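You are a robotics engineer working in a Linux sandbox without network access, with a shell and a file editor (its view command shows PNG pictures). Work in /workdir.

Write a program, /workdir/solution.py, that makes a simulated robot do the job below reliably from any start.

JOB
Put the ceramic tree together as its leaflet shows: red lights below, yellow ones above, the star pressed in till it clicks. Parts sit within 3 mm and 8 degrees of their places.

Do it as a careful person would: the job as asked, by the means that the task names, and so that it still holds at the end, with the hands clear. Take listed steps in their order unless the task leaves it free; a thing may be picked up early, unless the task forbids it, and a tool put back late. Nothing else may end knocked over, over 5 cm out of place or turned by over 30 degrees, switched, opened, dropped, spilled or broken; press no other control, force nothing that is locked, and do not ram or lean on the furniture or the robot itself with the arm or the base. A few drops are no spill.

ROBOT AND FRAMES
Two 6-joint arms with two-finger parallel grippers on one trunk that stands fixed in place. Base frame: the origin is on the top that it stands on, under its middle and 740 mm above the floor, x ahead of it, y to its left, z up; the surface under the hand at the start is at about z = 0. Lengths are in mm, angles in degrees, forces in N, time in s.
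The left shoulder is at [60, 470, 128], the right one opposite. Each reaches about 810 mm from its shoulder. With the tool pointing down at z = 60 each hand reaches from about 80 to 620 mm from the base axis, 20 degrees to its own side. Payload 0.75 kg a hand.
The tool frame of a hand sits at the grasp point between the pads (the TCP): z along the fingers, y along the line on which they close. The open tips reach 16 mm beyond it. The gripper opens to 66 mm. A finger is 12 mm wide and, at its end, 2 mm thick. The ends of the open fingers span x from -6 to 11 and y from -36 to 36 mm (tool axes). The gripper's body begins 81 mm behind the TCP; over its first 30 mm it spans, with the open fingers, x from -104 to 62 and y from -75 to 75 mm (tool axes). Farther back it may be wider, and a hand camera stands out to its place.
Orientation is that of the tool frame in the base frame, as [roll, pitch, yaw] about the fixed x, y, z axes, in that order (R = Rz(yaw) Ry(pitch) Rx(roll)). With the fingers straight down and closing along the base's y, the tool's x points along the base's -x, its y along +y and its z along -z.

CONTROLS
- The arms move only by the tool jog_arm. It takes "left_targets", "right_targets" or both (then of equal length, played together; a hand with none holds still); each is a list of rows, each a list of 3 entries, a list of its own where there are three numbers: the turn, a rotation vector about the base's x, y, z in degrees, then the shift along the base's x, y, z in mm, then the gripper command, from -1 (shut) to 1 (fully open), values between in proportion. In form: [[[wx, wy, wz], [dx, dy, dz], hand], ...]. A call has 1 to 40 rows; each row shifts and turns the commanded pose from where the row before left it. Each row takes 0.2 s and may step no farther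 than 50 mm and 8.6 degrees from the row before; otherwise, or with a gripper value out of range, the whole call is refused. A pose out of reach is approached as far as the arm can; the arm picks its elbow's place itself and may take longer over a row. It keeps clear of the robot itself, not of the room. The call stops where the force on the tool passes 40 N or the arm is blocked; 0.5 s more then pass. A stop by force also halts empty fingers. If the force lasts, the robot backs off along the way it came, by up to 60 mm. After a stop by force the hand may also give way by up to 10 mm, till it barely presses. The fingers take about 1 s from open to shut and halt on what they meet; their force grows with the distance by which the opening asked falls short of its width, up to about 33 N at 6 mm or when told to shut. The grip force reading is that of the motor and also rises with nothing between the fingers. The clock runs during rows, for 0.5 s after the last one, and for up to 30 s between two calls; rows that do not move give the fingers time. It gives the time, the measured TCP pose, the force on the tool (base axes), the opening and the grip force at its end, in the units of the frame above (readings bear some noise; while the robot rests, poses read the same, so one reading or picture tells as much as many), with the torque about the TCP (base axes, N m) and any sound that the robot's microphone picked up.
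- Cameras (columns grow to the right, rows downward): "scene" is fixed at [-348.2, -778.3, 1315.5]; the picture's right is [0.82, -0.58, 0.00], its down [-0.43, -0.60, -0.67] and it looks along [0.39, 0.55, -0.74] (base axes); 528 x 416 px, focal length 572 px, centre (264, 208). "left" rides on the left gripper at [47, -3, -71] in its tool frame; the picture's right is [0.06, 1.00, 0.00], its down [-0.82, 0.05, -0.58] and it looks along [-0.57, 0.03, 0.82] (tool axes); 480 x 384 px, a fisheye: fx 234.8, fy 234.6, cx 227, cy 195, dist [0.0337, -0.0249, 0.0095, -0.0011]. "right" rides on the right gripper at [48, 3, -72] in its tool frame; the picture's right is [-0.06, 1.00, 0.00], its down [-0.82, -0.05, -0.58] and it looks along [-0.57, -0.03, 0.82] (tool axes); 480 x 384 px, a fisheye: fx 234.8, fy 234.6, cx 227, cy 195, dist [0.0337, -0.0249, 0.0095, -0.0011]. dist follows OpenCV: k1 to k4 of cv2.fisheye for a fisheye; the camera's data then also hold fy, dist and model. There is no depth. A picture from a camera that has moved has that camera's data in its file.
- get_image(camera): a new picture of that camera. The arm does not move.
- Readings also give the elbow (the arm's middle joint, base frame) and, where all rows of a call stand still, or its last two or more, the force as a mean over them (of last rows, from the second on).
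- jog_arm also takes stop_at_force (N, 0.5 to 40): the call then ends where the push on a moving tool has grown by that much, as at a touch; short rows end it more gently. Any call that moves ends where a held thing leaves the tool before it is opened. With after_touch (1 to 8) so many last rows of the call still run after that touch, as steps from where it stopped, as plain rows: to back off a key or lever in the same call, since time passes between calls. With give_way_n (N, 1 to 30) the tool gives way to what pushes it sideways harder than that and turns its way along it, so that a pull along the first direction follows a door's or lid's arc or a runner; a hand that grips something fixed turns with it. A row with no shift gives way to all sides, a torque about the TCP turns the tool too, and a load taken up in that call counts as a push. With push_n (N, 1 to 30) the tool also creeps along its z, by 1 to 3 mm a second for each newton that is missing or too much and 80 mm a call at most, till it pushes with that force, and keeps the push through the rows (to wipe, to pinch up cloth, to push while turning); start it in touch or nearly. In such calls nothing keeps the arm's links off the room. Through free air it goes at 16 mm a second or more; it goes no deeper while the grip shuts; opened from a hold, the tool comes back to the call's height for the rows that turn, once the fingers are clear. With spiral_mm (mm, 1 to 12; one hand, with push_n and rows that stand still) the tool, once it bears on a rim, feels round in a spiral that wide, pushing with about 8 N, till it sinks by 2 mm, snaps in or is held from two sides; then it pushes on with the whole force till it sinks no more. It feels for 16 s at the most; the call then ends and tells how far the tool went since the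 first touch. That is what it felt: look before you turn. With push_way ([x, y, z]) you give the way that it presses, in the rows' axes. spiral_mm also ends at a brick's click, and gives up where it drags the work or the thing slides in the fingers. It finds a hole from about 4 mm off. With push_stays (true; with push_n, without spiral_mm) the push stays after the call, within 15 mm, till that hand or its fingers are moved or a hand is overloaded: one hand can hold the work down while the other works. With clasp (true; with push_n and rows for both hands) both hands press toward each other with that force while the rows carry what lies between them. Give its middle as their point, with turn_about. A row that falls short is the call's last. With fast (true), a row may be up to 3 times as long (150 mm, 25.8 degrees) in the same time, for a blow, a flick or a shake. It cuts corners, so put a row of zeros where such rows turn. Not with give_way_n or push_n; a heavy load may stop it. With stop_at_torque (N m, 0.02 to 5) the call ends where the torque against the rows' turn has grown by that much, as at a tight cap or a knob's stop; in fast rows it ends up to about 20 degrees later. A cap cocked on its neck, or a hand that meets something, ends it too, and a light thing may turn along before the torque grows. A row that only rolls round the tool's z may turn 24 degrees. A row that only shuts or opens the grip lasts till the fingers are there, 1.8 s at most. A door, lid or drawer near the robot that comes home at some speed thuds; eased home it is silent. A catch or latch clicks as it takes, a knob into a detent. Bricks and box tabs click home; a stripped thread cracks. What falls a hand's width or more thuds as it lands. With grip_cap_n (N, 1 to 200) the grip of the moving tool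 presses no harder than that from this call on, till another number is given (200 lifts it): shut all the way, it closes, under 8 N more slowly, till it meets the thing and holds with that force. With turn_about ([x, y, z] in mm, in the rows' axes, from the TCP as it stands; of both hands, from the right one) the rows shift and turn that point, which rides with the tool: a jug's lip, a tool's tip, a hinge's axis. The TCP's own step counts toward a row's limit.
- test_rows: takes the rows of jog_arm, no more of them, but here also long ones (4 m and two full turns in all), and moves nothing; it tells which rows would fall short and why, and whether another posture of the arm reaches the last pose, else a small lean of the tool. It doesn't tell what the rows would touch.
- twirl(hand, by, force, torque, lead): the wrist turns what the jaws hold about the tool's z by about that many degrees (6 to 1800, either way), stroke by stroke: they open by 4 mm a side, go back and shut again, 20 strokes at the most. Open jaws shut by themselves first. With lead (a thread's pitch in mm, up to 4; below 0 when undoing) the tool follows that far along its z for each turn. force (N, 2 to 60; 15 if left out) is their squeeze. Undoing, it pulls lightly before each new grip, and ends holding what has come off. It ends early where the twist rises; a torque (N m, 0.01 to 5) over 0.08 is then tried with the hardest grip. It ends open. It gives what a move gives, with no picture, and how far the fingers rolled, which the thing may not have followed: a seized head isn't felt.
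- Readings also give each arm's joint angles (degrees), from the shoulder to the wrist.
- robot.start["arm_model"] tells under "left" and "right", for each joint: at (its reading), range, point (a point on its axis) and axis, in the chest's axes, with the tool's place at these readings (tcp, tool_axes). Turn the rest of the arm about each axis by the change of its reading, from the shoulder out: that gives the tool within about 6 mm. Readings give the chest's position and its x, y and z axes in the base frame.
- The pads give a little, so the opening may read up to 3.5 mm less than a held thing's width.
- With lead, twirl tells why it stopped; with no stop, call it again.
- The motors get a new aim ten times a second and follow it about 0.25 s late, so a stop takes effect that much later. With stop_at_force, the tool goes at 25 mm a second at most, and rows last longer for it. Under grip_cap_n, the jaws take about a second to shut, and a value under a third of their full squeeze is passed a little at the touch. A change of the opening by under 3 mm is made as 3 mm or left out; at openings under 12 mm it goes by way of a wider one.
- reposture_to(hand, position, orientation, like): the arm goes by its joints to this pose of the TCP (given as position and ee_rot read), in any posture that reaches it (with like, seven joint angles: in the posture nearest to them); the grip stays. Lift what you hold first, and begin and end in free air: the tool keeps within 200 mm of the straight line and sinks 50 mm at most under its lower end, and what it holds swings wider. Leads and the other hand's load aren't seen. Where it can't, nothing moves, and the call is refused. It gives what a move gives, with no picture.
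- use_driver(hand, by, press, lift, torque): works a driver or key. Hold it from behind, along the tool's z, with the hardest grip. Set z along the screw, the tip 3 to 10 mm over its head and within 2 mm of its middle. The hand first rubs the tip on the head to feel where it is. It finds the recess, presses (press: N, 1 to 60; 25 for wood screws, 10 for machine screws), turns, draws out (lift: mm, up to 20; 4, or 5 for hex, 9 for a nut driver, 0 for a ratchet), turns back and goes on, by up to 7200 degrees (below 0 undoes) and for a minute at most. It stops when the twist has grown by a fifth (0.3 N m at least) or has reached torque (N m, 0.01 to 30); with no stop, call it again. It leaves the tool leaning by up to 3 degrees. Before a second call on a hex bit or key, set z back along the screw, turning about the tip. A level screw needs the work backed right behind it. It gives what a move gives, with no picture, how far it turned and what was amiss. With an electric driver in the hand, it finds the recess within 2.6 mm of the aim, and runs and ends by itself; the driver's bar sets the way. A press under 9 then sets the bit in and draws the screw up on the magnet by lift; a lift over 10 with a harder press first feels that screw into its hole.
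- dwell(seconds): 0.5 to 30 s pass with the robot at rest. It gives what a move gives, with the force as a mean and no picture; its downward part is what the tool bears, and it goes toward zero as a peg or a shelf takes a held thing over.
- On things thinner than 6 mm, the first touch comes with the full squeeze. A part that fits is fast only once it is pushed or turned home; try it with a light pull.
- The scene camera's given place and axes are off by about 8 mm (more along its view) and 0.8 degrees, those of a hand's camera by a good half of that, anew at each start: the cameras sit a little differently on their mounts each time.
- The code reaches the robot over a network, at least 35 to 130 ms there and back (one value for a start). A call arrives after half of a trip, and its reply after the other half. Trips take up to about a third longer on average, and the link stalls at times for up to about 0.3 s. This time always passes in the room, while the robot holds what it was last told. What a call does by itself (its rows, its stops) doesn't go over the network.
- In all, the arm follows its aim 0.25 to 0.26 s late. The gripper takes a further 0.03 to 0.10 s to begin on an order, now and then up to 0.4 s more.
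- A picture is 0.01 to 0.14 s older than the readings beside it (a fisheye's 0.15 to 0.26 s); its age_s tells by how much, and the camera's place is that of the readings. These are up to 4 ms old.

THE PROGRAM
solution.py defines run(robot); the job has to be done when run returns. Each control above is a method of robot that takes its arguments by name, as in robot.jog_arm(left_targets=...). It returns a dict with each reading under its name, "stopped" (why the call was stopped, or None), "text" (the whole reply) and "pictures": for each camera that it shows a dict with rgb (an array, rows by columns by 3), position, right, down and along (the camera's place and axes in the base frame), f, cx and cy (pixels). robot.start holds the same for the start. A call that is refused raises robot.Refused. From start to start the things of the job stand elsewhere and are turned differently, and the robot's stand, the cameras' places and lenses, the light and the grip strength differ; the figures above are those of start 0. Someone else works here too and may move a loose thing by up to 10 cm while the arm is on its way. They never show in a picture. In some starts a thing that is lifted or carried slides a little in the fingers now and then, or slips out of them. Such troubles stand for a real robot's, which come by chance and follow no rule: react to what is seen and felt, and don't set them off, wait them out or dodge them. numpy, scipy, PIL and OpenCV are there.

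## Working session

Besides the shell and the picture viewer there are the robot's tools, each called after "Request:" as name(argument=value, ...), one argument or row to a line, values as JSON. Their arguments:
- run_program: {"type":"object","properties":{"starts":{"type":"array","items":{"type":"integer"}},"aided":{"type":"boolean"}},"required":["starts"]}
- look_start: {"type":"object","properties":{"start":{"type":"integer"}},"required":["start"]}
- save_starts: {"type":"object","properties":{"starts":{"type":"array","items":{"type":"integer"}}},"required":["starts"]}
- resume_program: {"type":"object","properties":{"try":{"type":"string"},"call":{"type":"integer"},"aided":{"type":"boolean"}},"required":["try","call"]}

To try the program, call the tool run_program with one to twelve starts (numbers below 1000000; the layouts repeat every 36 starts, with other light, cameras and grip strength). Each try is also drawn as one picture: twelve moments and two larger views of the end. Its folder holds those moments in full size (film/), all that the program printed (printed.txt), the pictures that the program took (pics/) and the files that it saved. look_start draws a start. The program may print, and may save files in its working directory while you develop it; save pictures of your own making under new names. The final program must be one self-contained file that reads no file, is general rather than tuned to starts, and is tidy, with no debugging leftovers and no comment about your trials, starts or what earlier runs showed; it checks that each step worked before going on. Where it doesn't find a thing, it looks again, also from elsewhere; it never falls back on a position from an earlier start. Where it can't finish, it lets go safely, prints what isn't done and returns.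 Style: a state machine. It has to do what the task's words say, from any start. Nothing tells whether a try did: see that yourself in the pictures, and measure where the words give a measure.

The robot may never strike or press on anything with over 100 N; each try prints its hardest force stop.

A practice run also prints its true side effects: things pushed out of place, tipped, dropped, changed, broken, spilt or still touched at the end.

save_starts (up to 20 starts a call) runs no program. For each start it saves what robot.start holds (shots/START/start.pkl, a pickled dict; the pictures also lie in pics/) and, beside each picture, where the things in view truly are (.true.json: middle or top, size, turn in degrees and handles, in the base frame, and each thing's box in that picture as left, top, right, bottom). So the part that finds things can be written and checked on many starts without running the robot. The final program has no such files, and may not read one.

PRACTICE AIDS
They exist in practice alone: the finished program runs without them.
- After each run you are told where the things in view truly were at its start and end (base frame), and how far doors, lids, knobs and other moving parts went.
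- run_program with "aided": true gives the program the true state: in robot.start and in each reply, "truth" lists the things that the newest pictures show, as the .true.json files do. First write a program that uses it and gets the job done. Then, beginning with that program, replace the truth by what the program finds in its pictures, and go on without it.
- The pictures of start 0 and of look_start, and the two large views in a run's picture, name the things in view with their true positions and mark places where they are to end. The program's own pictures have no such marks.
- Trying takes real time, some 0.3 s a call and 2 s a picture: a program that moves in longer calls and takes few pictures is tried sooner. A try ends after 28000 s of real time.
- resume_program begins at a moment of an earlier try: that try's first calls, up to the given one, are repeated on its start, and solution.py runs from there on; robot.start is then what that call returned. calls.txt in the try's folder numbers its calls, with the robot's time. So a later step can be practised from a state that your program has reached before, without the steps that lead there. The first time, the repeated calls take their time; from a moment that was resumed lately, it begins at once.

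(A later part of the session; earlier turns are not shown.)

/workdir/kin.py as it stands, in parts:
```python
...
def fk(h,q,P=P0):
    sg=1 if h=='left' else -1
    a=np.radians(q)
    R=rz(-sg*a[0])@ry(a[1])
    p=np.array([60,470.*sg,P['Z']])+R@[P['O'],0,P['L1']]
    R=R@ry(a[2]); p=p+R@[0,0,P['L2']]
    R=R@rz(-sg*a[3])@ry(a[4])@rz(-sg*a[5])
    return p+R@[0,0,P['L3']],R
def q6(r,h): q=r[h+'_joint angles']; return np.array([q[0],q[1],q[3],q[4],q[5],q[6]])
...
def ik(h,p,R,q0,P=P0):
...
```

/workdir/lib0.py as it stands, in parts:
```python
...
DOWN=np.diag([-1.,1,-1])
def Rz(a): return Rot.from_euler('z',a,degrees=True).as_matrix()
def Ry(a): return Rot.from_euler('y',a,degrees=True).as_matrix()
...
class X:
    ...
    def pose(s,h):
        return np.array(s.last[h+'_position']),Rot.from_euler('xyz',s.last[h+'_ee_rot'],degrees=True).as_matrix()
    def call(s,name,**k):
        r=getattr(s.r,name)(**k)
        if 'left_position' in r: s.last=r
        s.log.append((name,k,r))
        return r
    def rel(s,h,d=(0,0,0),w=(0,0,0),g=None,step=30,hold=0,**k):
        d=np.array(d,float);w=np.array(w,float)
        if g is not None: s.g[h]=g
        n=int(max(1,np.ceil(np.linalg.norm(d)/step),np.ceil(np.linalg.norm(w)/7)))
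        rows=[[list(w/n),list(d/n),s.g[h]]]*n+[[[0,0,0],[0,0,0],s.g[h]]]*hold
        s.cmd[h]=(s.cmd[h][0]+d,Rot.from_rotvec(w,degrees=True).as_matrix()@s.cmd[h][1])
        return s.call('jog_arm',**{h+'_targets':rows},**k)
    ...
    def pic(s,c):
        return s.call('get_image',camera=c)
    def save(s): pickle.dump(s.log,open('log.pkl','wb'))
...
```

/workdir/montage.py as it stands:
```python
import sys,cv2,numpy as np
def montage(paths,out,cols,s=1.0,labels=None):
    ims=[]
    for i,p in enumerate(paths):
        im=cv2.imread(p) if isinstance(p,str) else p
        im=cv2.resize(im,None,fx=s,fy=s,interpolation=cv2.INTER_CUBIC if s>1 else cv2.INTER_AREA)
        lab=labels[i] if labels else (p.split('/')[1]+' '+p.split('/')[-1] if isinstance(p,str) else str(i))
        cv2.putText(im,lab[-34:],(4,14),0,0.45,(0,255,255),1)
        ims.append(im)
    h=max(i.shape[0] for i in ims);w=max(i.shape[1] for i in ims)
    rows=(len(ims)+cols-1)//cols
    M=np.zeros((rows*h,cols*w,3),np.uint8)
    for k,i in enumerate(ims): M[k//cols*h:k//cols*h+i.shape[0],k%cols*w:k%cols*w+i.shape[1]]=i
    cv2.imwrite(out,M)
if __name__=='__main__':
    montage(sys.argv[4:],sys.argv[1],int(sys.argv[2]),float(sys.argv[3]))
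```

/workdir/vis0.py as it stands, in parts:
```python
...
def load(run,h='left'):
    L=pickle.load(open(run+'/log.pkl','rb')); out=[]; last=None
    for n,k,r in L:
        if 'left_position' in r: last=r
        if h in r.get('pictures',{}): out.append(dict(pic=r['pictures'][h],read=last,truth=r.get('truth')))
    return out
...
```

View /workdir/tmp/a.png

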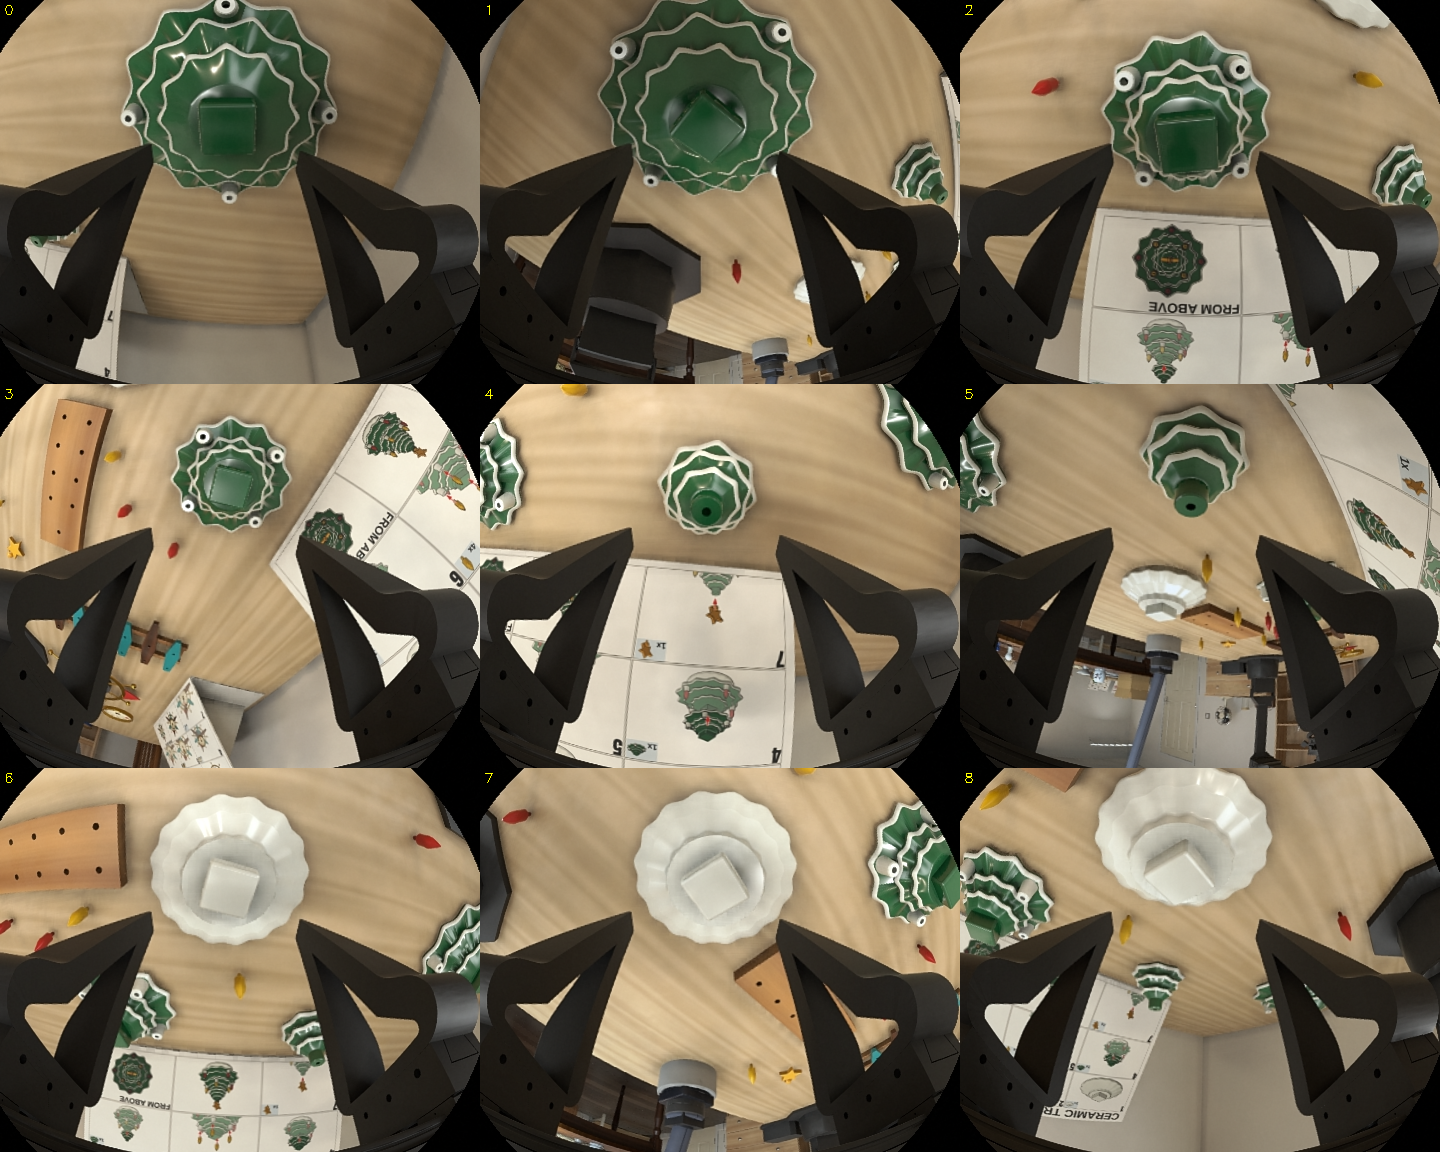

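```bash
cd /workdir; cat > lib1.py <<'E'
DB=np.array([.2,.6,.45,.4,.33,.5])
CAL={'left':np.array([0.05,-0.05,-0.3,0.4,0.1,2.0]),'right':np.zeros(6)}
class Y(X):
    """feedback on readings, with play tracking"""
    def __init__(s,robot):
        super().__init__(robot); s.play={h:np.zeros(6) for h in s.g}
    def q(s,h):
        p,R=s.pose(h); return ik(h,p,R,q6(s.last,h))
    def true(s,h): return fk(h,s.q(h)+CAL[h])
    def jmove(s,h,qt,comp=True,hold=3,gain=1.,**k):
        q=s.q(h); e=(qt-q)*gain
        want=np.where(np.abs(e)>.12,np.sign(e)*DB,s.play[h]) if comp else s.play[h]
        e=np.where(np.abs(e)>.12,e,0) if comp else e
        p0,R0=fk(h,q+s.play[h]); p1,R1=fk(h,q+e+want)
        r=s.rel(h,p1-p0,Rot.from_matrix(R1@R0.T).as_rotvec(degrees=True),hold=hold,**k)
        q1=s.q(h); pl=q+e+want-q1
        s.play[h]=np.where(np.abs(q1-q)>3,np.sign(q1-q)*DB,np.clip(pl,-1.3*DB,1.3*DB))
        return r
    def to(s,h,p,R,n=3,tol=.7,say=False,**k):
        qt=ik(h,np.array(p,float),R,s.q(h))-CAL[h]
        for i in range(n):
            r=s.jmove(h,qt,**k); p1,R1=s.true(h); e=p1-p
            if say: print('   ',i,np.round(e,2),np.round(s.q(h)-qt,2),r['stopped'])
            if np.linalg.norm(e)<tol or r['stopped']: break
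        return r
    def st(s,h,tag=''):
        r=s.last; print(tag,np.round(s.true(h)[0],1),'F',r.get(h+'_mean force',r[h+'_wrist_force']),'op',r[h+'_opening'],'gf',r[h+'_finger_force'],r['stopped'],[l for l in r['text'].split('\n') if 'ound' in l or 'hear' in l])
    def tr(s,n):
        r=s.pic('scene')
        for t in r['truth']:
            if n in t['name']: print('  truth',t['name'],t['centre'],t['yaw'],t['tilt'],t['foot_top_z'])
E
cat > mk.sh <<'E'
#!/bin/bash
cat lib0.py kin.py lib1.py $1 > solution.py
E
chmod +x mk.sh
cat > e1.py <<'E'
def run(robot):
    x=Y(robot); h='left'
    try:
        x.rel('right',(0,-150,0))
        # small tier first: look under it
        R=Rz(-6)@DOWN; c=np.array([454.-0,347,0])
        x.to(h,c+[-4,0,130],R,say=True); x.pic(h)
        x.to(h,c+[4,0,64],R,say=True); x.pic(h); x.st(h,'down')
        r=x.rel(h,g=-1,hold=6); x.st(h,'grip'); print(r['text']); x.pic(h)
        x.to(h,c+[4,0,200],R,n=1); x.st(h,'up'); x.pic(h); x.tr('small')
        x.to(h,[400,200,220],Rz(-60)@Ry(-40)@DOWN,n=1)
        x.to(h,[400,100,220],Rz(-80)@Ry(-95)@DOWN,n=1); x.st(h,'show'); x.pic(h)
        x.to('right',[400,-150,220],Rz(80)@Ry(-30)@DOWN,n=1)
        x.to('right',[400,-30,200],Rz(80)@Ry(-55)@DOWN,n=1); x.pic('right')
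        x.to('right',[400,-150,220],Rz(80)@Ry(-30)@DOWN,n=1)
        x.to(h,[400,200,220],Rz(-60)@Ry(-40)@DOWN,n=1)
        x.to(h,c+[4,0,130],R); x.to(h,c+[4,0,65],R); x.st(h,'set'); x.rel(h,g=1,hold=5); x.to(h,c+[4,0,200],R,n=1); x.tr('small')
        # large
        R=Rz(-83)@DOWN; c=np.array([308.,564,0])+R@[-4.5,0,0]
        x.to(h,c+[0,0,200],R,n=1); x.to(h,c+[0,0,110],R,say=True); x.pic(h)
        x.to(h,c+[0,0,70],R,say=True); x.pic(h); x.st(h,'down')
        r=x.rel(h,g=-1,hold=6); x.st(h,'grip'); x.pic(h)
        x.to(h,c+[0,0,220],R,n=2,say=True); x.st(h,'up'); x.pic(h); x.tr('large')
        x.to(h,[400,200,300],R,n=2,say=True); x.pic(h); x.tr('large')
        x.to('right',[380,-20,120],Rz(80)@Ry(-60)@DOWN,n=1)
        x.to('right',[380,50,140],Rz(80)@Ry(-85)@DOWN,n=1); x.pic('right')
        x.to('right',[380,-50,160],Rz(80)@Ry(-60)@DOWN,n=1)
        x.to('right',[350,-200,220],DOWN,n=1)
        R=Rz(-100)@DOWN; c=np.array([262.,217,0])+R@[-4.5,0,0]
        x.to(h,c+[0,0,180],R,n=2,say=True); x.pic(h)
        x.to(h,c+[0,0,130],R,n=4,say=True); x.pic(h); x.tr('large'); x.st(h,'over')
        for i in range(8):
            r=x.rel(h,(0,0,-6),step=3,hold=3); x.st(h,'lower')
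        print(r['text'])
        x.pic(h); x.tr('large')
        x.rel(h,g=1,hold=5); x.st(h,'open'); x.rel(h,(0,0,80),hold=2); x.pic(h); x.tr('tree')
    finally:
        x.save()
E
./mk.sh e1.py
```

```text
(no output)
```

Request:
run_program(
  starts=[25],
  aided=true,
)

```text
start 25: the program ran to its end; ended at 107 s after 76 calls; force stops 1, the hardest at 46 N; side effects: none; picture: runs/008_start25/film.png
truly, at the start (base frame, mm): tree base middle [262.0, 217.0, 26.0], turned -100.0 degrees; large tree tier middle [308.0, 564.0, 33.0], turned 97.0 degrees; red peg light middle [190.0, 387.0, 19.0], turned -90.0 degrees; red peg light middle [335.0, 19.0, 19.0], turned -21.0 degrees; red peg light middle [318.0, -52.0, 19.0], turned 114.0 degrees; red peg light middle [407.0, -7.0, 19.0], turned 124.0 degrees; medium tree tier middle [433.0, 100.0, 31.0], turned 101.0 degrees; yellow peg light middle [303.0, 76.0, 19.0], turned -78.0 degrees; yellow peg light middle [101.0, -48.0, 19.0], turned 44.0 degrees; yellow peg light middle [370.0, 239.0, 19.0], turned 22.0 degrees; yellow peg light middle [261.0, -102.0, 19.0], turned 167.0 degrees; small tree tier middle [454.0, 347.0, 30.0], turned 174.0 degrees; star middle [128.0, -132.0, 6.0], turned 141.0 degrees; peg block middle [240.0, 25.0, 8.0], turned -90.0 degrees; tree leaflet middle [624.0, 230.0, 133.0], turned -90.0 degrees; long brown ray middle [329.0, -216.0, 14.0], turned 90.0 degrees
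truly, at the end (base frame, mm): large tree tier middle [258.0, 196.0, 75.0], turned 77.0 degrees; red peg light middle [190.0, 387.0, 19.0], turned -90.0 degrees; red peg light middle [335.0, 19.0, 19.0], turned -21.0 degrees; red peg light middle [318.0, -52.0, 19.0], turned 114.0 degrees; red peg light middle [407.0, -7.0, 19.0], turned 124.0 degrees; medium tree tier middle [433.0, 100.0, 31.0], turned 101.0 degrees; yellow peg light middle [303.0, 76.0, 19.0], turned -78.0 degrees; yellow peg light middle [101.0, -48.0, 19.0], turned 44.0 degrees; yellow peg light middle [370.0, 239.0, 19.0], turned 22.0 degrees; yellow peg light middle [261.0, -102.0, 19.0], turned 167.0 degrees; small tree tier middle [452.0, 348.0, 30.0], turned 174.0 degrees; star middle [128.0, -132.0, 6.0], turned 141.0 degrees; long brown ray middle [329.0, -216.0, 14.0], turned 90.0 degrees; short teal ray middle [376.0, -230.0, 14.0], turned 90.0 degrees; ray rest middle [350.0, -225.0, 5.0], turned -90.0 degrees; short teal ray middle [282.0, -230.0, 14.0], turned 88.0 degrees
0.13  0.33 -0.51 -0.45 -0.56] None
  truth large tree tier [403.0, 206.0, 260.0] 97.0 1 [226.0, 295.0]
    0 [-2.95  3.29  2.63] [-0.03 -1.26  0.87  0.14 -0.17 -0.84] None
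    1 [ 0.25  1.77 -0.89] [-0.08  0.25 -0.1  -0.25  0.54  0.69] None
    0 [-0.52  2.68  0.55] [-0.08 -0.3   0.24 -0.25  0.33  0.49] None
    1 [ 0.09 -0.52 -0.24] [-0.09  0.02  0.02  0.24 -0.17 -0.19] None
  truth large tree tier [261.0, 214.0, 93.0] 80.0 0 [60.0, 126.0]
over [261.3 212.  129.8] F [-2.62, 3.2, -3.28] op 33.6 gf 33.1 None []
lower [264.1 208.6 128.3] F [0.16, -0.22, -0.44] op 33.6 gf 33.2 None []
lower [264.7 207.3 122.6] F [0.75, -0.29, -0.39] op 33.6 gf 33.1 None []
lower [264.6 207.1 120.7] F [-0.64, 1.45, 13.19] op 33.6 gf 32.9 None []
lower [265.7 206.1 120.1] F [-2.05, 3.11, 21.79] op 33.6 gf 32.9 None []
lower [266.6 204.8 119.4] F [-3.5, 4.63, 32.39] op 33.8 gf 33.1 None []
lower [267.7 203.2 119.6] F [0.5, 0.1, 3.3] op 33.8 gf 32.6 stopped in row 3 (left hand): the force on the tool passed its limit at 46 N (the readings are from after the stop); the commanded pose is now the measured one []
lower [268.6 201.9 119.5] F [0.16, 0.3, 11.17] op 33.8 gf 33.1 None []
lower [269.1 201.2 119.7] F [-2.33, 3.0, 23.22] op 33.8 gf 33.0 None []
clock: 103.3
left_position: [269.5, 203.2, 117.9]
left_ee_rot: [176.6, 2.8, 77.3]
left_wrist_force: [-2.4, 2.9, 23.5]
left_mean force: [-2.33, 3.0, 23.22]
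left_moment: [0.72, 0.8, -0.02]
left_opening: 33.8
left_finger_force: 33.0
left_joint angles: [51.9, -2.6, 0.0, 114.7, 0.0, 63.4, -50.7]
left_elbow: [87.8, 434.0, 429.9]
right_position: [344.8, -196.9, 235.8]
right_ee_rot: [-179.5, 1.5, -179.3]
right_wrist_force: [0.6, 0.1, -0.1]
right_mean force: [0.76, 0.29, 0.12]
right_moment: [0.01, 0.01, 0.0]
right_opening: 66.0
right_finger_force: 0.0
right_joint angles: [44.5, 6.4, 0.0, 80.6, -1.4, 92.3, 43.7]
right_elbow: [125.9, -405.0, 420.0]
left joints allow a turn about the tool's z of: [120.0, -220.0]
chest position: [-0.0, 0.0, 128.1]
chest axes: [[1.0, 0.0, 0.0002], [0.0, 1.0, 0.0002], [-0.0002, -0.0002, 1.0]]
stops so far: 1, the hardest at 46 N
  truth large tree tier [269.0, 203.0, 84.0] 80.0 0 [50.0, 117.0]
open [274.4 200.2 121.5] F [0.99, 1.31, 19.26] op 65.5 gf 0.0 None []
  truth tree base [262.0, 216.0, 26.0] -100.0 0 [0.0, 51.0]
  truth large tree tier [258.0, 196.0, 75.0] 77.0 20 [14.0, 136.0]
  truth medium tree tier [433.0, 100.0, 31.0] 101.0 0 [0.0, 61.0]
  truth small tree tier [452.0, 348.0, 30.0] 174.0 0 [0.0, 60.0]
```

```bash
cd /workdir; head -50 runs/008_start25/printed.txt; python - <<'E'
from vis0 import *
from montage import montage
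V=load('runs/008_start25'); W=load('runs/008_start25','right')
print(len(V),len(W))
ims=[np.ascontiguousarray(v['pic']['rgb'][...,::-1]) for v in [V[2],V[3],V[4],W[1],W[2],V[8],V[9],V[12],V[13]]]
montage(ims,'tmp/a.png',3,1.0)
E
```

```text
    0 [-0.51  0.74 -2.43] [-0.46  0.18  0.23  0.8  -0.11 -0.72] None
    1 [-0.55 -2.46  0.07] [ 0.32 -0.15  0.2   0.07 -0.35  0.66] None
    2 [-2.16 -0.66  1.46] [ 0.24 -0.19 -0.01 -0.13  0.55  0.13] None
    0 [-1.49 -2.07  0.18] [ 0.12 -0.36  0.53  0.49 -0.53  0.03] None
    1 [-1.79  0.73  0.35] [ 0.04 -0.04 -0.01 -0.14  0.59  0.02] None
    2 [-0.19 -1.98 -0.22] [ 0.01  0.22 -0.29  0.6   0.3  -0.03] None
down [457.8 345.   63.8] F [-4.85, 1.53, 0.31] op 66.0 gf 0.1 None []
grip [458.8 344.6  64.5] F [-4.49, 1.15, 0.11] op 19.8 gf 32.7 None []
clock: 13.7
left_position: [457.9, 346.6, 62.7]
left_ee_rot: [-179.7, -0.4, 172.1]
left_wrist_force: [-4.7, 1.6, 0.3]
left_mean force: [-4.49, 1.15, 0.11]
left_moment: [-0.03, -0.06, 0.01]
left_opening: 19.8
left_finger_force: 32.7
left_joint angles: [17.0, 17.9, 0.0, 98.4, 0.4, 64.1, 8.9]
left_elbow: [201.9, 426.0, 395.1]
right_position: [352.5, -182.1, 218.6]
right_ee_rot: [-179.1, -1.1, 180.0]
right_wrist_force: [3.5, 2.5, 0.8]
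right_mean force: [3.3, 3.21, 0.87]
right_moment: [0.0, 0.01, -0.04]
right_opening: 66.0
right_finger_force: 0.1
right_joint angles: [44.5, 11.0, 0.0, 77.7, 0.1, 92.8, 44.5]
right_elbow: [141.7, -389.1, 410.9]
left joints allow a turn about the tool's z of: [180.0, -160.0]
chest position: [-0.0, 0.0, 128.1]
chest axes: [[1.0, 0.0, 0.0], [0.0, 1.0, 0.0], [0.0, 0.0, 1.0]]
up [458.6 347.5 197.4] F [0.2, 0.02, -3.36] op 19.8 gf 33.3 None []
  truth small tree tier [454.0, 349.0, 163.0] 175.0 1 [132.0, 194.0]
show [397.7 101.  212.9] F [-3.84, 2.33, 0.39] op 19.8 gf 33.1 None []
set [457.4 346.3  64.6] F [-2.22, -0.13, 2.49] op 19.8 gf 33.1 None []
  truth small tree tier [452.0, 348.0, 30.0] 174.0 0 [0.0, 60.0]
    0 [-3.04 -2.18 -0.75] [-0.13 -0.01  0.17  0.51  0.75 -0.33] None
    1 [ 0.66  0.03 -1.15] [-0.1   0.23  0.02  0.21 -0.23 -0.27] None
    2 [-0.86 -0.29  0.75] [ 0.04 -0.13 -0.03 -0.06  0.32 -0.02] None
    0 [-0.57 -1.41  0.14] [ 0.33 -0.3   0.28 -0.12 -0.14  0.37] None
    1 [-0.75 -2.71 -1.27] [ 0.21  0.1   0.19  0.45  0.1  -0.06] None
    2 [-1.35 -0.2  -0.87] [-0.03  0.1   0.1  -0.05  0.18 -0.03] None
down [307.2 559.3  69.1] F [-2.23, -0.99, -1.45] op 65.8 gf 0.0 None []
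grip [307.6 560.6  69.5] F [-3.65, -1.15, -0.23] op 33.6 gf 33.3 None []
    0 [ 1.75 -1.14 -2.01] [ 0.51  0.34  0.09 -0.2  -0.3   1.3 ] None
    1 [ 0.35 -1.63 -0.2 ] [ 0.11 -0.01  0.05  0.33  0.    0.47] None
up [308.9 557.9 219.8] F [1.01, -0.38, -5.32] op 33.6 gf 33.0 None []
  truth large tree tier [307.0, 561.0, 183.0] 98.0 0 [150.0, 217.0]
    0 [ 3.55 -4.51 -5.09] [ 0.65  2.03 -2.13 -1.14  1.1   0.54] None
    1 [ 3.97  2.76 -2.56] [-0.39  0.13  0.33 -0.51 -0.45 -0.56] None
  truth large tree tier [403.0, 206.0, 260.0] 97.0 1 [226.0, 295.0]
15 3
```

View /workdir/tmp/a.png

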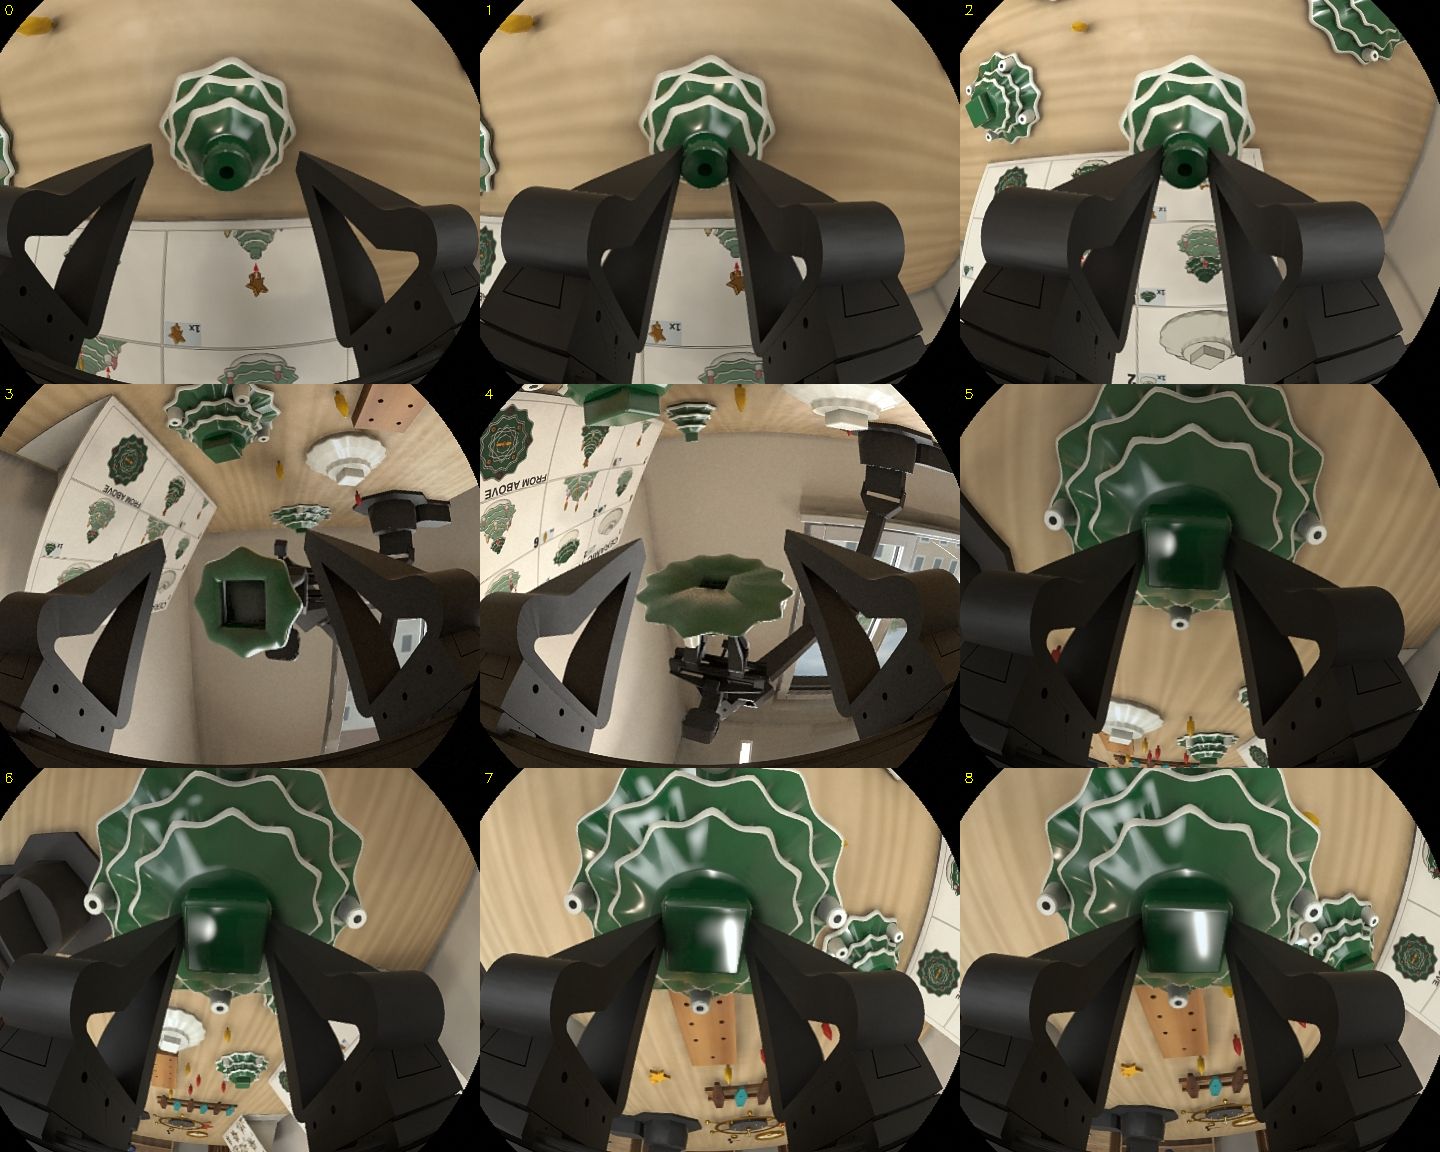

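```bash
cd /workdir; cat > e2.py <<'E'
def rows(h,qs,g=1.):
    P=[fk(h,q) for q in qs]
    return [[list(Rot.from_matrix(b[1]@a[1].T).as_rotvec(degrees=True)),list(b[0]-a[0]),g] for a,b in zip(P,P[1:])]
def run(robot):
    np.set_printoptions(precision=2,suppress=True,linewidth=200)
    x=Y(robot); h='left'
    x.rel('right',(0,-150,0))
    x.to(h,[330,217,170],Rz(-40)@DOWN,n=2); q0=x.q(h)
    def test(name,path,n=8):
        out=[]
        for i in range(n):
            x.call('jog_arm',left_targets=rows(h,[q0+np.array(p) for p in path])); out.append(x.q(h)-q0)
        out=np.array(out); print(name,'mean',out[1:].mean(0),'sd',out[1:].std(0)); print(out.T)
    z=np.zeros(6); o=np.ones(6)
    test('step 2',[z,2*o,2*o,2*o,z,z,z])
    test('step 2 neg',[z,-2*o,-2*o,-2*o,z,z,z])
    test('step 1.4',[z,1.4*o,1.4*o,1.4*o,z,z,z])
    test('ramp 2',[z,2*o,2*o,2*o,1.5*o,o,.5*o,z,z,z])
    test('dither',[z]+[a*o*DB for a in (4,-4,3.5,-3.5,3,-3,2.6,-2.6,2.3,-2.3,2,-2,1.8,-1.8,1.6,-1.6,1.4,-1.4,1.2,-1.2,1,-1)]+[z,z])
    test('pulse',[z,2*o,z,z,z])
E
./mk.sh e2.py
```

```text
(no output)
```

Request:
run_program(
  starts=[25],
  aided=true,
)

```text
start 25: the program crashed; ended at 67 s after 36 calls; force stops 0; side effects: none; picture: runs/009_start25/film.png
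truly, at the start (base frame, mm): tree base middle [262.0, 217.0, 26.0], turned -100.0 degrees; large tree tier middle [308.0, 564.0, 33.0], turned 97.0 degrees; red peg light middle [190.0, 387.0, 19.0], turned -90.0 degrees; red peg light middle [335.0, 19.0, 19.0], turned -21.0 degrees; red peg light middle [318.0, -52.0, 19.0], turned 114.0 degrees; red peg light middle [407.0, -7.0, 19.0], turned 124.0 degrees; medium tree tier middle [433.0, 100.0, 31.0], turned 101.0 degrees; yellow peg light middle [303.0, 76.0, 19.0], turned -78.0 degrees; yellow peg light middle [101.0, -48.0, 19.0], turned 44.0 degrees; yellow peg light middle [370.0, 239.0, 19.0], turned 22.0 degrees; yellow peg light middle [261.0, -102.0, 19.0], turned 167.0 degrees; small tree tier middle [454.0, 347.0, 30.0], turned 174.0 degrees; star middle [128.0, -132.0, 6.0], turned 141.0 degrees; peg block middle [240.0, 25.0, 8.0], turned -90.0 degrees; tree leaflet middle [624.0, 230.0, 133.0], turned -90.0 degrees; long brown ray middle [329.0, -216.0, 14.0], turned 90.0 degrees
truly, at the end (base frame, mm): tree base middle [262.0, 217.0, 26.0], turned -100.0 degrees; large tree tier middle [308.0, 564.0, 33.0], turned 97.0 degrees; red peg light middle [190.0, 387.0, 19.0], turned -90.0 degrees; red peg light middle [335.0, 19.0, 19.0], turned -21.0 degrees; red peg light middle [318.0, -52.0, 19.0], turned 114.0 degrees; red peg light middle [407.0, -7.0, 19.0], turned 124.0 degrees; medium tree tier middle [433.0, 100.0, 31.0], turned 101.0 degrees; yellow peg light middle [303.0, 76.0, 19.0], turned -78.0 degrees; yellow peg light middle [101.0, -48.0, 19.0], turned 44.0 degrees; yellow peg light middle [370.0, 239.0, 19.0], turned 22.0 degrees; yellow peg light middle [261.0, -102.0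, 19.0], turned 167.0 degrees; small tree tier middle [454.0, 347.0, 30.0], turned 174.0 degrees; star middle [128.0, -132.0, 6.0], turned 141.0 degrees; long brown ray middle [329.0, -216.0, 14.0], turned 90.0 degrees; short teal ray middle [376.0, -230.0, 14.0], turned 90.0 degrees; ray rest middle [350.0, -225.0, 5.0], turned -90.0 degrees
8  1.28  1.15  1.46  1.17]
 [ 0.2   0.02 -0.2  -0.18 -0.04  0.19 -0.12  0.22]
 [ 0.06 -0.24 -0.23 -0.23 -0.12 -0.12  0.   -0.02]
 [ 0.3   0.33  0.58  0.31  0.37  0.08  0.47  0.21]
 [ 0.15  0.38  0.52  0.6   0.63  0.86  0.82  0.56]]
step 2 neg mean [ 0.09  0.09 -0.79 -0.25 -0.26  0.1 ] sd [0.11 0.1  0.13 0.06 0.13 0.16]
[[ 0.12  0.06  0.11 -0.1   0.15  0.05  0.08  0.3 ]
 [ 0.27 -0.04 -0.01 -0.01  0.13  0.08  0.23  0.22]
 [-1.07 -0.63 -0.71 -0.96 -0.97 -0.7  -0.87 -0.66]
 [-0.33 -0.24 -0.24 -0.14 -0.24 -0.24 -0.34 -0.34]
 [ 0.02 -0.22 -0.17 -0.13 -0.16 -0.37 -0.24 -0.54]
 [ 0.18 -0.    0.05 -0.17  0.19  0.1   0.14  0.37]]
step 1.4 mean [ 0.31  1.13 -0.   -0.09  0.32  0.36] sd [0.11 0.21 0.29 0.07 0.17 0.25]
[[ 0.21  0.44  0.17  0.23  0.44  0.25  0.22  0.39]
 [ 1.13  1.03  1.23  1.37  1.18  1.35  1.06  0.71]
 [ 0.33  0.15 -0.15 -0.25 -0.09 -0.42  0.28  0.47]
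 [-0.03 -0.13 -0.04 -0.04 -0.22 -0.03 -0.04 -0.14]
 [-0.05  0.14  0.42  0.48  0.33  0.57  0.16  0.13]
 [ 0.42  0.57  0.18  0.13  0.87  0.35  0.12  0.31]]
ramp 2 mean [ 0.36  1.21 -0.02 -0.05  0.14  0.33] sd [0.14 0.06 0.1  0.07 0.14 0.17]
[[ 0.43  0.56  0.48  0.3   0.12  0.48  0.28  0.33]
 [ 0.91  1.25  1.27  1.15  1.23  1.24  1.26  1.09]
 [ 0.15 -0.16  0.1  -0.06 -0.06  0.02 -0.09  0.14]
 [-0.16 -0.14 -0.02 -0.16  0.06 -0.03 -0.03 -0.05]
 [-0.15  0.22  0.14 -0.08  0.23  0.35  0.14 -0.02]
 [ 0.36  0.48  0.59  0.23  0.11  0.28  0.48  0.13]]
Traceback (most recent call last):
  File "solution.py", line 117, in run
    test('dither',[z]+[a*o*DB for a in (4,-4,3.5,-3.5,3,-3,2.6,-2.6,2.3,-2.3,2,-2,1.8,-1.8,1.6,-1.6,1.4,-1.4,1.2,-1.2,1,-1)]+[z,z])
    ~~~~^^^^^^^^^^^^^^^^^^^^^^^^^^^^^^^^^^^^^^^^^^^^^^^^^^^^^^^^^^^^^^^^^^^^^^^^^^^^^^^^^^^^^^^^^^^^^^^^^^^^^^^^^^^^^^^^^^^^^^^^^^^
  File "solution.py", line 110, in test
    x.call('jog_arm',left_targets=rows(h,[q0+np.array(p) for p in path])); out.append(x.q(h)-q0)
    ~~~~~~^^^^^^^^^^^^^^^^^^^^^^^^^^^^^^^^^^^^^^^^^^^^^^^^^^^^^^^^^^^^^^^
  File "solution.py", line 14, in call
    r=getattr(s.r,name)(**k)
Refused: row 2 steps farther than a row can; nothing moved
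```

```bash
cd /workdir; cat $(ls -d runs/* | tail -1)/printed.txt
```

```text
step 2 mean [ 0.49  1.22 -0.02 -0.13  0.34  0.62] sd [0.14 0.12 0.16 0.09 0.15 0.16]
[[ 0.16  0.45  0.29  0.37  0.51  0.74  0.63  0.46]
 [ 1.    1.07  1.13  1.28  1.28  1.15  1.46  1.17]
 [ 0.2   0.02 -0.2  -0.18 -0.04  0.19 -0.12  0.22]
 [ 0.06 -0.24 -0.23 -0.23 -0.12 -0.12  0.   -0.02]
 [ 0.3   0.33  0.58  0.31  0.37  0.08  0.47  0.21]
 [ 0.15  0.38  0.52  0.6   0.63  0.86  0.82  0.56]]
step 2 neg mean [ 0.09  0.09 -0.79 -0.25 -0.26  0.1 ] sd [0.11 0.1  0.13 0.06 0.13 0.16]
[[ 0.12  0.06  0.11 -0.1   0.15  0.05  0.08  0.3 ]
 [ 0.27 -0.04 -0.01 -0.01  0.13  0.08  0.23  0.22]
 [-1.07 -0.63 -0.71 -0.96 -0.97 -0.7  -0.87 -0.66]
 [-0.33 -0.24 -0.24 -0.14 -0.24 -0.24 -0.34 -0.34]
 [ 0.02 -0.22 -0.17 -0.13 -0.16 -0.37 -0.24 -0.54]
 [ 0.18 -0.    0.05 -0.17  0.19  0.1   0.14  0.37]]
step 1.4 mean [ 0.31  1.13 -0.   -0.09  0.32  0.36] sd [0.11 0.21 0.29 0.07 0.17 0.25]
[[ 0.21  0.44  0.17  0.23  0.44  0.25  0.22  0.39]
 [ 1.13  1.03  1.23  1.37  1.18  1.35  1.06  0.71]
 [ 0.33  0.15 -0.15 -0.25 -0.09 -0.42  0.28  0.47]
 [-0.03 -0.13 -0.04 -0.04 -0.22 -0.03 -0.04 -0.14]
 [-0.05  0.14  0.42  0.48  0.33  0.57  0.16  0.13]
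 [ 0.42  0.57  0.18  0.13  0.87  0.35  0.12  0.31]]
ramp 2 mean [ 0.36  1.21 -0.02 -0.05  0.14  0.33] sd [0.14 0.06 0.1  0.07 0.14 0.17]
[[ 0.43  0.56  0.48  0.3   0.12  0.48  0.28  0.33]
 [ 0.91  1.25  1.27  1.15  1.23  1.24  1.26  1.09]
 [ 0.15 -0.16  0.1  -0.06 -0.06  0.02 -0.09  0.14]
 [-0.16 -0.14 -0.02 -0.16  0.06 -0.03 -0.03 -0.05]
 [-0.15  0.22  0.14 -0.08  0.23  0.35  0.14 -0.02]
 [ 0.36  0.48  0.59  0.23  0.11  0.28  0.48  0.13]]
Traceback (most recent call last):
  File "solution.py", line 117, in run
    test('dither',[z]+[a*o*DB for a in (4,-4,3.5,-3.5,3,-3,2.6,-2.6,2.3,-2.3,2,-2,1.8,-1.8,1.6,-1.6,1.4,-1.4,1.2,-1.2,1,-1)]+[z,z])
    ~~~~^^^^^^^^^^^^^^^^^^^^^^^^^^^^^^^^^^^^^^^^^^^^^^^^^^^^^^^^^^^^^^^^^^^^^^^^^^^^^^^^^^^^^^^^^^^^^^^^^^^^^^^^^^^^^^^^^^^^^^^^^^^
  File "solution.py", line 110, in test
    x.call('jog_arm',left_targets=rows(h,[q0+np.array(p) for p in path])); out.append(x.q(h)-q0)
    ~~~~~~^^^^^^^^^^^^^^^^^^^^^^^^^^^^^^^^^^^^^^^^^^^^^^^^^^^^^^^^^^^^^^^
  File "solution.py", line 14, in call
    r=getattr(s.r,name)(**k)
Refused: row 2 steps farther than a row can; nothing moved
```

```bash
cd /workdir; cat > e3.py <<'E'
def run(robot):
    np.set_printoptions(precision=2,suppress=True,linewidth=200)
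    x=Y(robot); h='left'
    try:
        x.rel('right',(0,-150,0))
        c=np.array([370.,239,22])
        # views of a light
        for yaw,t,back in ((-30,0,50),(-30,30,40),(-30,55,25),(-30,55,5),(30,55,5),(0,30,5),(0,0,22),(0,0,5)):
            R=Rz(yaw)@Ry(-t)@DOWN
            x.to(h,c+R@[-4.5,0,-16-back-20],R,n=1)
            x.to(h,c+R@[-4.5,0,-16-back],R,n=2); x.pic(h)
            x.to(h,c+R@[-4.5,0,-16-back-30],R,n=1)
        R=DOWN
        x.to(h,c+R@[-4.5,0,-50],R,n=2,g=0); x.pic(h)
        x.to(h,c+R@[-4.5,0,-11],R,n=5,say=True); x.pic(h)
        x.rel(h,g=-1,hold=6); x.st(h,'grip'); x.pic(h)
        x.to(h,c+R@[-4.5,0,-100],R,n=1); x.pic(h); x.tr('yellow')
        # show to right camera
        x.to(h,[350,150,150],R,n=2); x.pic(h)
        x.to('right',[350,-50,150],Rz(85)@Ry(-55)@DOWN,n=1)
        x.to('right',[350,95,150],Rz(85)@Ry(-55)@DOWN,n=2); x.pic('right')
        x.to(h,[350,150,150],Rz(-80)@R,n=2); x.pic('right'); x.pic(h)
        x.to('right',[350,-150,200],Rz(85)@Ry(-55)@DOWN,n=1)
        x.to(h,[380,560,150],R,n=1)
        s=np.array([386.4,573.6,27+22]); R=Rz(7+90)@DOWN
        x.to(h,s+R@[-4.5,0,-11-25],R,n=3); x.pic(h)
        x.to(h,s+R@[-4.5,0,-11-6],R,n=5,say=True); x.pic(h); x.tr('yellow')
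    finally:
        x.save()
E
./mk.sh e3.py
```

```text
(no output)
```

Request:
run_program(
  starts=[25],
  aided=true,
)

```text
start 25: the program ran to its end; ended at 99 s after 77 calls; force stops 3, the hardest at 40 N; side effects: tree yellow is still touched; picture: runs/010_start25/film.png
truly, at the start (base frame, mm): tree base middle [262.0, 217.0, 26.0], turned -100.0 degrees; large tree tier middle [308.0, 564.0, 33.0], turned 97.0 degrees; red peg light middle [190.0, 387.0, 19.0], turned -90.0 degrees; red peg light middle [335.0, 19.0, 19.0], turned -21.0 degrees; red peg light middle [318.0, -52.0, 19.0], turned 114.0 degrees; red peg light middle [407.0, -7.0, 19.0], turned 124.0 degrees; medium tree tier middle [433.0, 100.0, 31.0], turned 101.0 degrees; yellow peg light middle [303.0, 76.0, 19.0], turned -78.0 degrees; yellow peg light middle [101.0, -48.0, 19.0], turned 44.0 degrees; yellow peg light middle [370.0, 239.0, 19.0], turned 22.0 degrees; yellow peg light middle [261.0, -102.0, 19.0], turned 167.0 degrees; small tree tier middle [454.0, 347.0, 30.0], turned 174.0 degrees; star middle [128.0, -132.0, 6.0], turned 141.0 degrees; peg block middle [240.0, 25.0, 8.0], turned -90.0 degrees; tree leaflet middle [624.0, 230.0, 133.0], turned -90.0 degrees; long brown ray middle [329.0, -216.0, 14.0], turned 90.0 degrees
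truly, at the end (base frame, mm): tree base middle [265.0, 213.0, 26.0], turned -100.0 degrees; large tree tier middle [308.0, 564.0, 33.0], turned 97.0 degrees; red peg light middle [190.0, 387.0, 19.0], turned -90.0 degrees; red peg light middle [335.0, 19.0, 19.0], turned -21.0 degrees; red peg light middle [318.0, -52.0, 19.0], turned 114.0 degrees; red peg light middle [407.0, -7.0, 19.0], turned 124.0 degrees; medium tree tier middle [433.0, 100.0, 31.0], turned 101.0 degrees; yellow peg light middle [303.0, 76.0, 19.0], turned -78.0 degrees; yellow peg light middle [101.0, -48.0, 19.0], turned 44.0 degrees; yellow peg light middle [384.0, 576.0, 49.0], turned 122.0 degrees; yellow peg light middle [261.0, -102.0, 19.0], turned 167.0 degrees; small tree tier middle [454.0, 347.0, 30.0], turned 174.0 degrees; star middle [128.0, -132.0, 6.0], turned 141.0 degrees; long brown ray middle [329.0, -216.0, 14.0], turned 90.0 degrees; short teal ray middle [376.0, -230.0, 14.0], turned 90.0 degrees; long brown ray middle [423.0, -216.0, 14.0], turned 92.0 degrees
    0 [-1.74 -0.29 -1.16] [ 0.07 -0.3   0.73  0.26 -0.85 -0.4 ] None
    1 [-0.16  0.21  1.44] [ 0.06 -0.02 -0.3  -0.16  0.63  0.12] None
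    2 [-1.06 -0.29  0.03] [ 0.09  0.12 -0.2   0.08  0.5   0.62] None
    3 [ 0.54 -1.99  1.15] [ 0.12 -0.06 -0.16  0.17 -0.13 -0.2 ] None
    4 [0.04 0.31 1.23] [ 0.09 -0.07 -0.17 -0.29  0.39  0.42] None
grip [374.7 239.8  37.7] F [1.75, -1.32, -0.61] op 11.0 gf 33.1 None []
  truth yellow peg light [303.0, 76.0, 19.0] -78.0 0 [0.0, 38.0]
  truth yellow peg light [101.0, -48.0, 19.0] 44.0 0 [0.0, 38.0]
  truth yellow peg light [371.0, 237.0, 103.0] 24.0 6 [83.0, 123.0]
  truth yellow peg light [261.0, -102.0, 19.0] 167.0 0 [0.0, 38.0]
    0 [-0.89  0.21  0.43] [ 0.02 -0.09  0.03 -0.19  0.2  -0.32] None
    1 [-0.39  0.72 -0.47] [-0.02 -0.07  0.2  -0.23 -0.3   0.46] None
    2 [-1.49  0.11  0.63] [-0.03 -0.08 -0.03 -0.13  0.47 -0.  ] None
    3 [1.3  1.01 0.94] [-0.01 -0.05 -0.14 -0.17 -0.18 -0.26] None
    4 [-0.69 -0.99  1.04] [ 0.   -0.07 -0.14  0.24  0.54  0.23] None
  truth yellow peg light [303.0, 76.0, 19.0] -78.0 0 [0.0, 38.0]
  truth yellow peg light [101.0, -48.0, 19.0] 44.0 0 [0.0, 38.0]
  truth yellow peg light [384.0, 576.0, 49.0] 122.0 5 [29.0, 68.0]
  truth yellow peg light [261.0, -102.0, 19.0] 167.0 0 [0.0, 38.0]
```

```bash
cd /workdir; R=$(ls -d runs/* | tail -1); cat $R/printed.txt; tail -3 $R/calls.txt | cut -c1-200; python - $R <<'E'
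import sys
from vis0 import *
from montage import montage
V=load(sys.argv[1]); W=load(sys.argv[1],'right')
print(len(V),len(W))
ims=[np.ascontiguousarray(v['pic']['rgb'][20:220,140:320,::-1]) for v in [V[i] for i in (3,4,6,8,10,11,12,15,16)]]+[np.ascontiguousarray(v['pic']['rgb'][60:260,140:320,::-1]) for v in W[1:]]
montage(ims,'tmp/a.png',4,2.2)
E
```

```text
    0 [-1.74 -0.29 -1.16] [ 0.07 -0.3   0.73  0.26 -0.85 -0.4 ] None
    1 [-0.16  0.21  1.44] [ 0.06 -0.02 -0.3  -0.16  0.63  0.12] None
    2 [-1.06 -0.29  0.03] [ 0.09  0.12 -0.2   0.08  0.5   0.62] None
    3 [ 0.54 -1.99  1.15] [ 0.12 -0.06 -0.16  0.17 -0.13 -0.2 ] None
    4 [0.04 0.31 1.23] [ 0.09 -0.07 -0.17 -0.29  0.39  0.42] None
grip [374.7 239.8  37.7] F [1.75, -1.32, -0.61] op 11.0 gf 33.1 None []
  truth yellow peg light [303.0, 76.0, 19.0] -78.0 0 [0.0, 38.0]
  truth yellow peg light [101.0, -48.0, 19.0] 44.0 0 [0.0, 38.0]
  truth yellow peg light [371.0, 237.0, 103.0] 24.0 6 [83.0, 123.0]
  truth yellow peg light [261.0, -102.0, 19.0] 167.0 0 [0.0, 38.0]
    0 [-0.89  0.21  0.43] [ 0.02 -0.09  0.03 -0.19  0.2  -0.32] None
    1 [-0.39  0.72 -0.47] [-0.02 -0.07  0.2  -0.23 -0.3   0.46] None
    2 [-1.49  0.11  0.63] [-0.03 -0.08 -0.03 -0.13  0.47 -0.  ] None
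    3 [1.3  1.01 0.94] [-0.01 -0.05 -0.14 -0.17 -0.18 -0.26] None
    4 [-0.69 -0.99  1.04] [ 0.   -0.07 -0.14  0.24  0.54  0.23] None
  truth yellow peg light [303.0, 76.0, 19.0] -78.0 0 [0.0, 38.0]
  truth yellow peg light [101.0, -48.0, 19.0] 44.0 0 [0.0, 38.0]
  truth yellow peg light [384.0, 576.0, 49.0] 122.0 5 [29.0, 68.0]
  truth yellow peg light [261.0, -102.0, 19.0] 167.0 0 [0.0, 38.0]
75 99.2 s jog_arm
76 99.3 s get_image
77 99.3 s get_image
17 3
```

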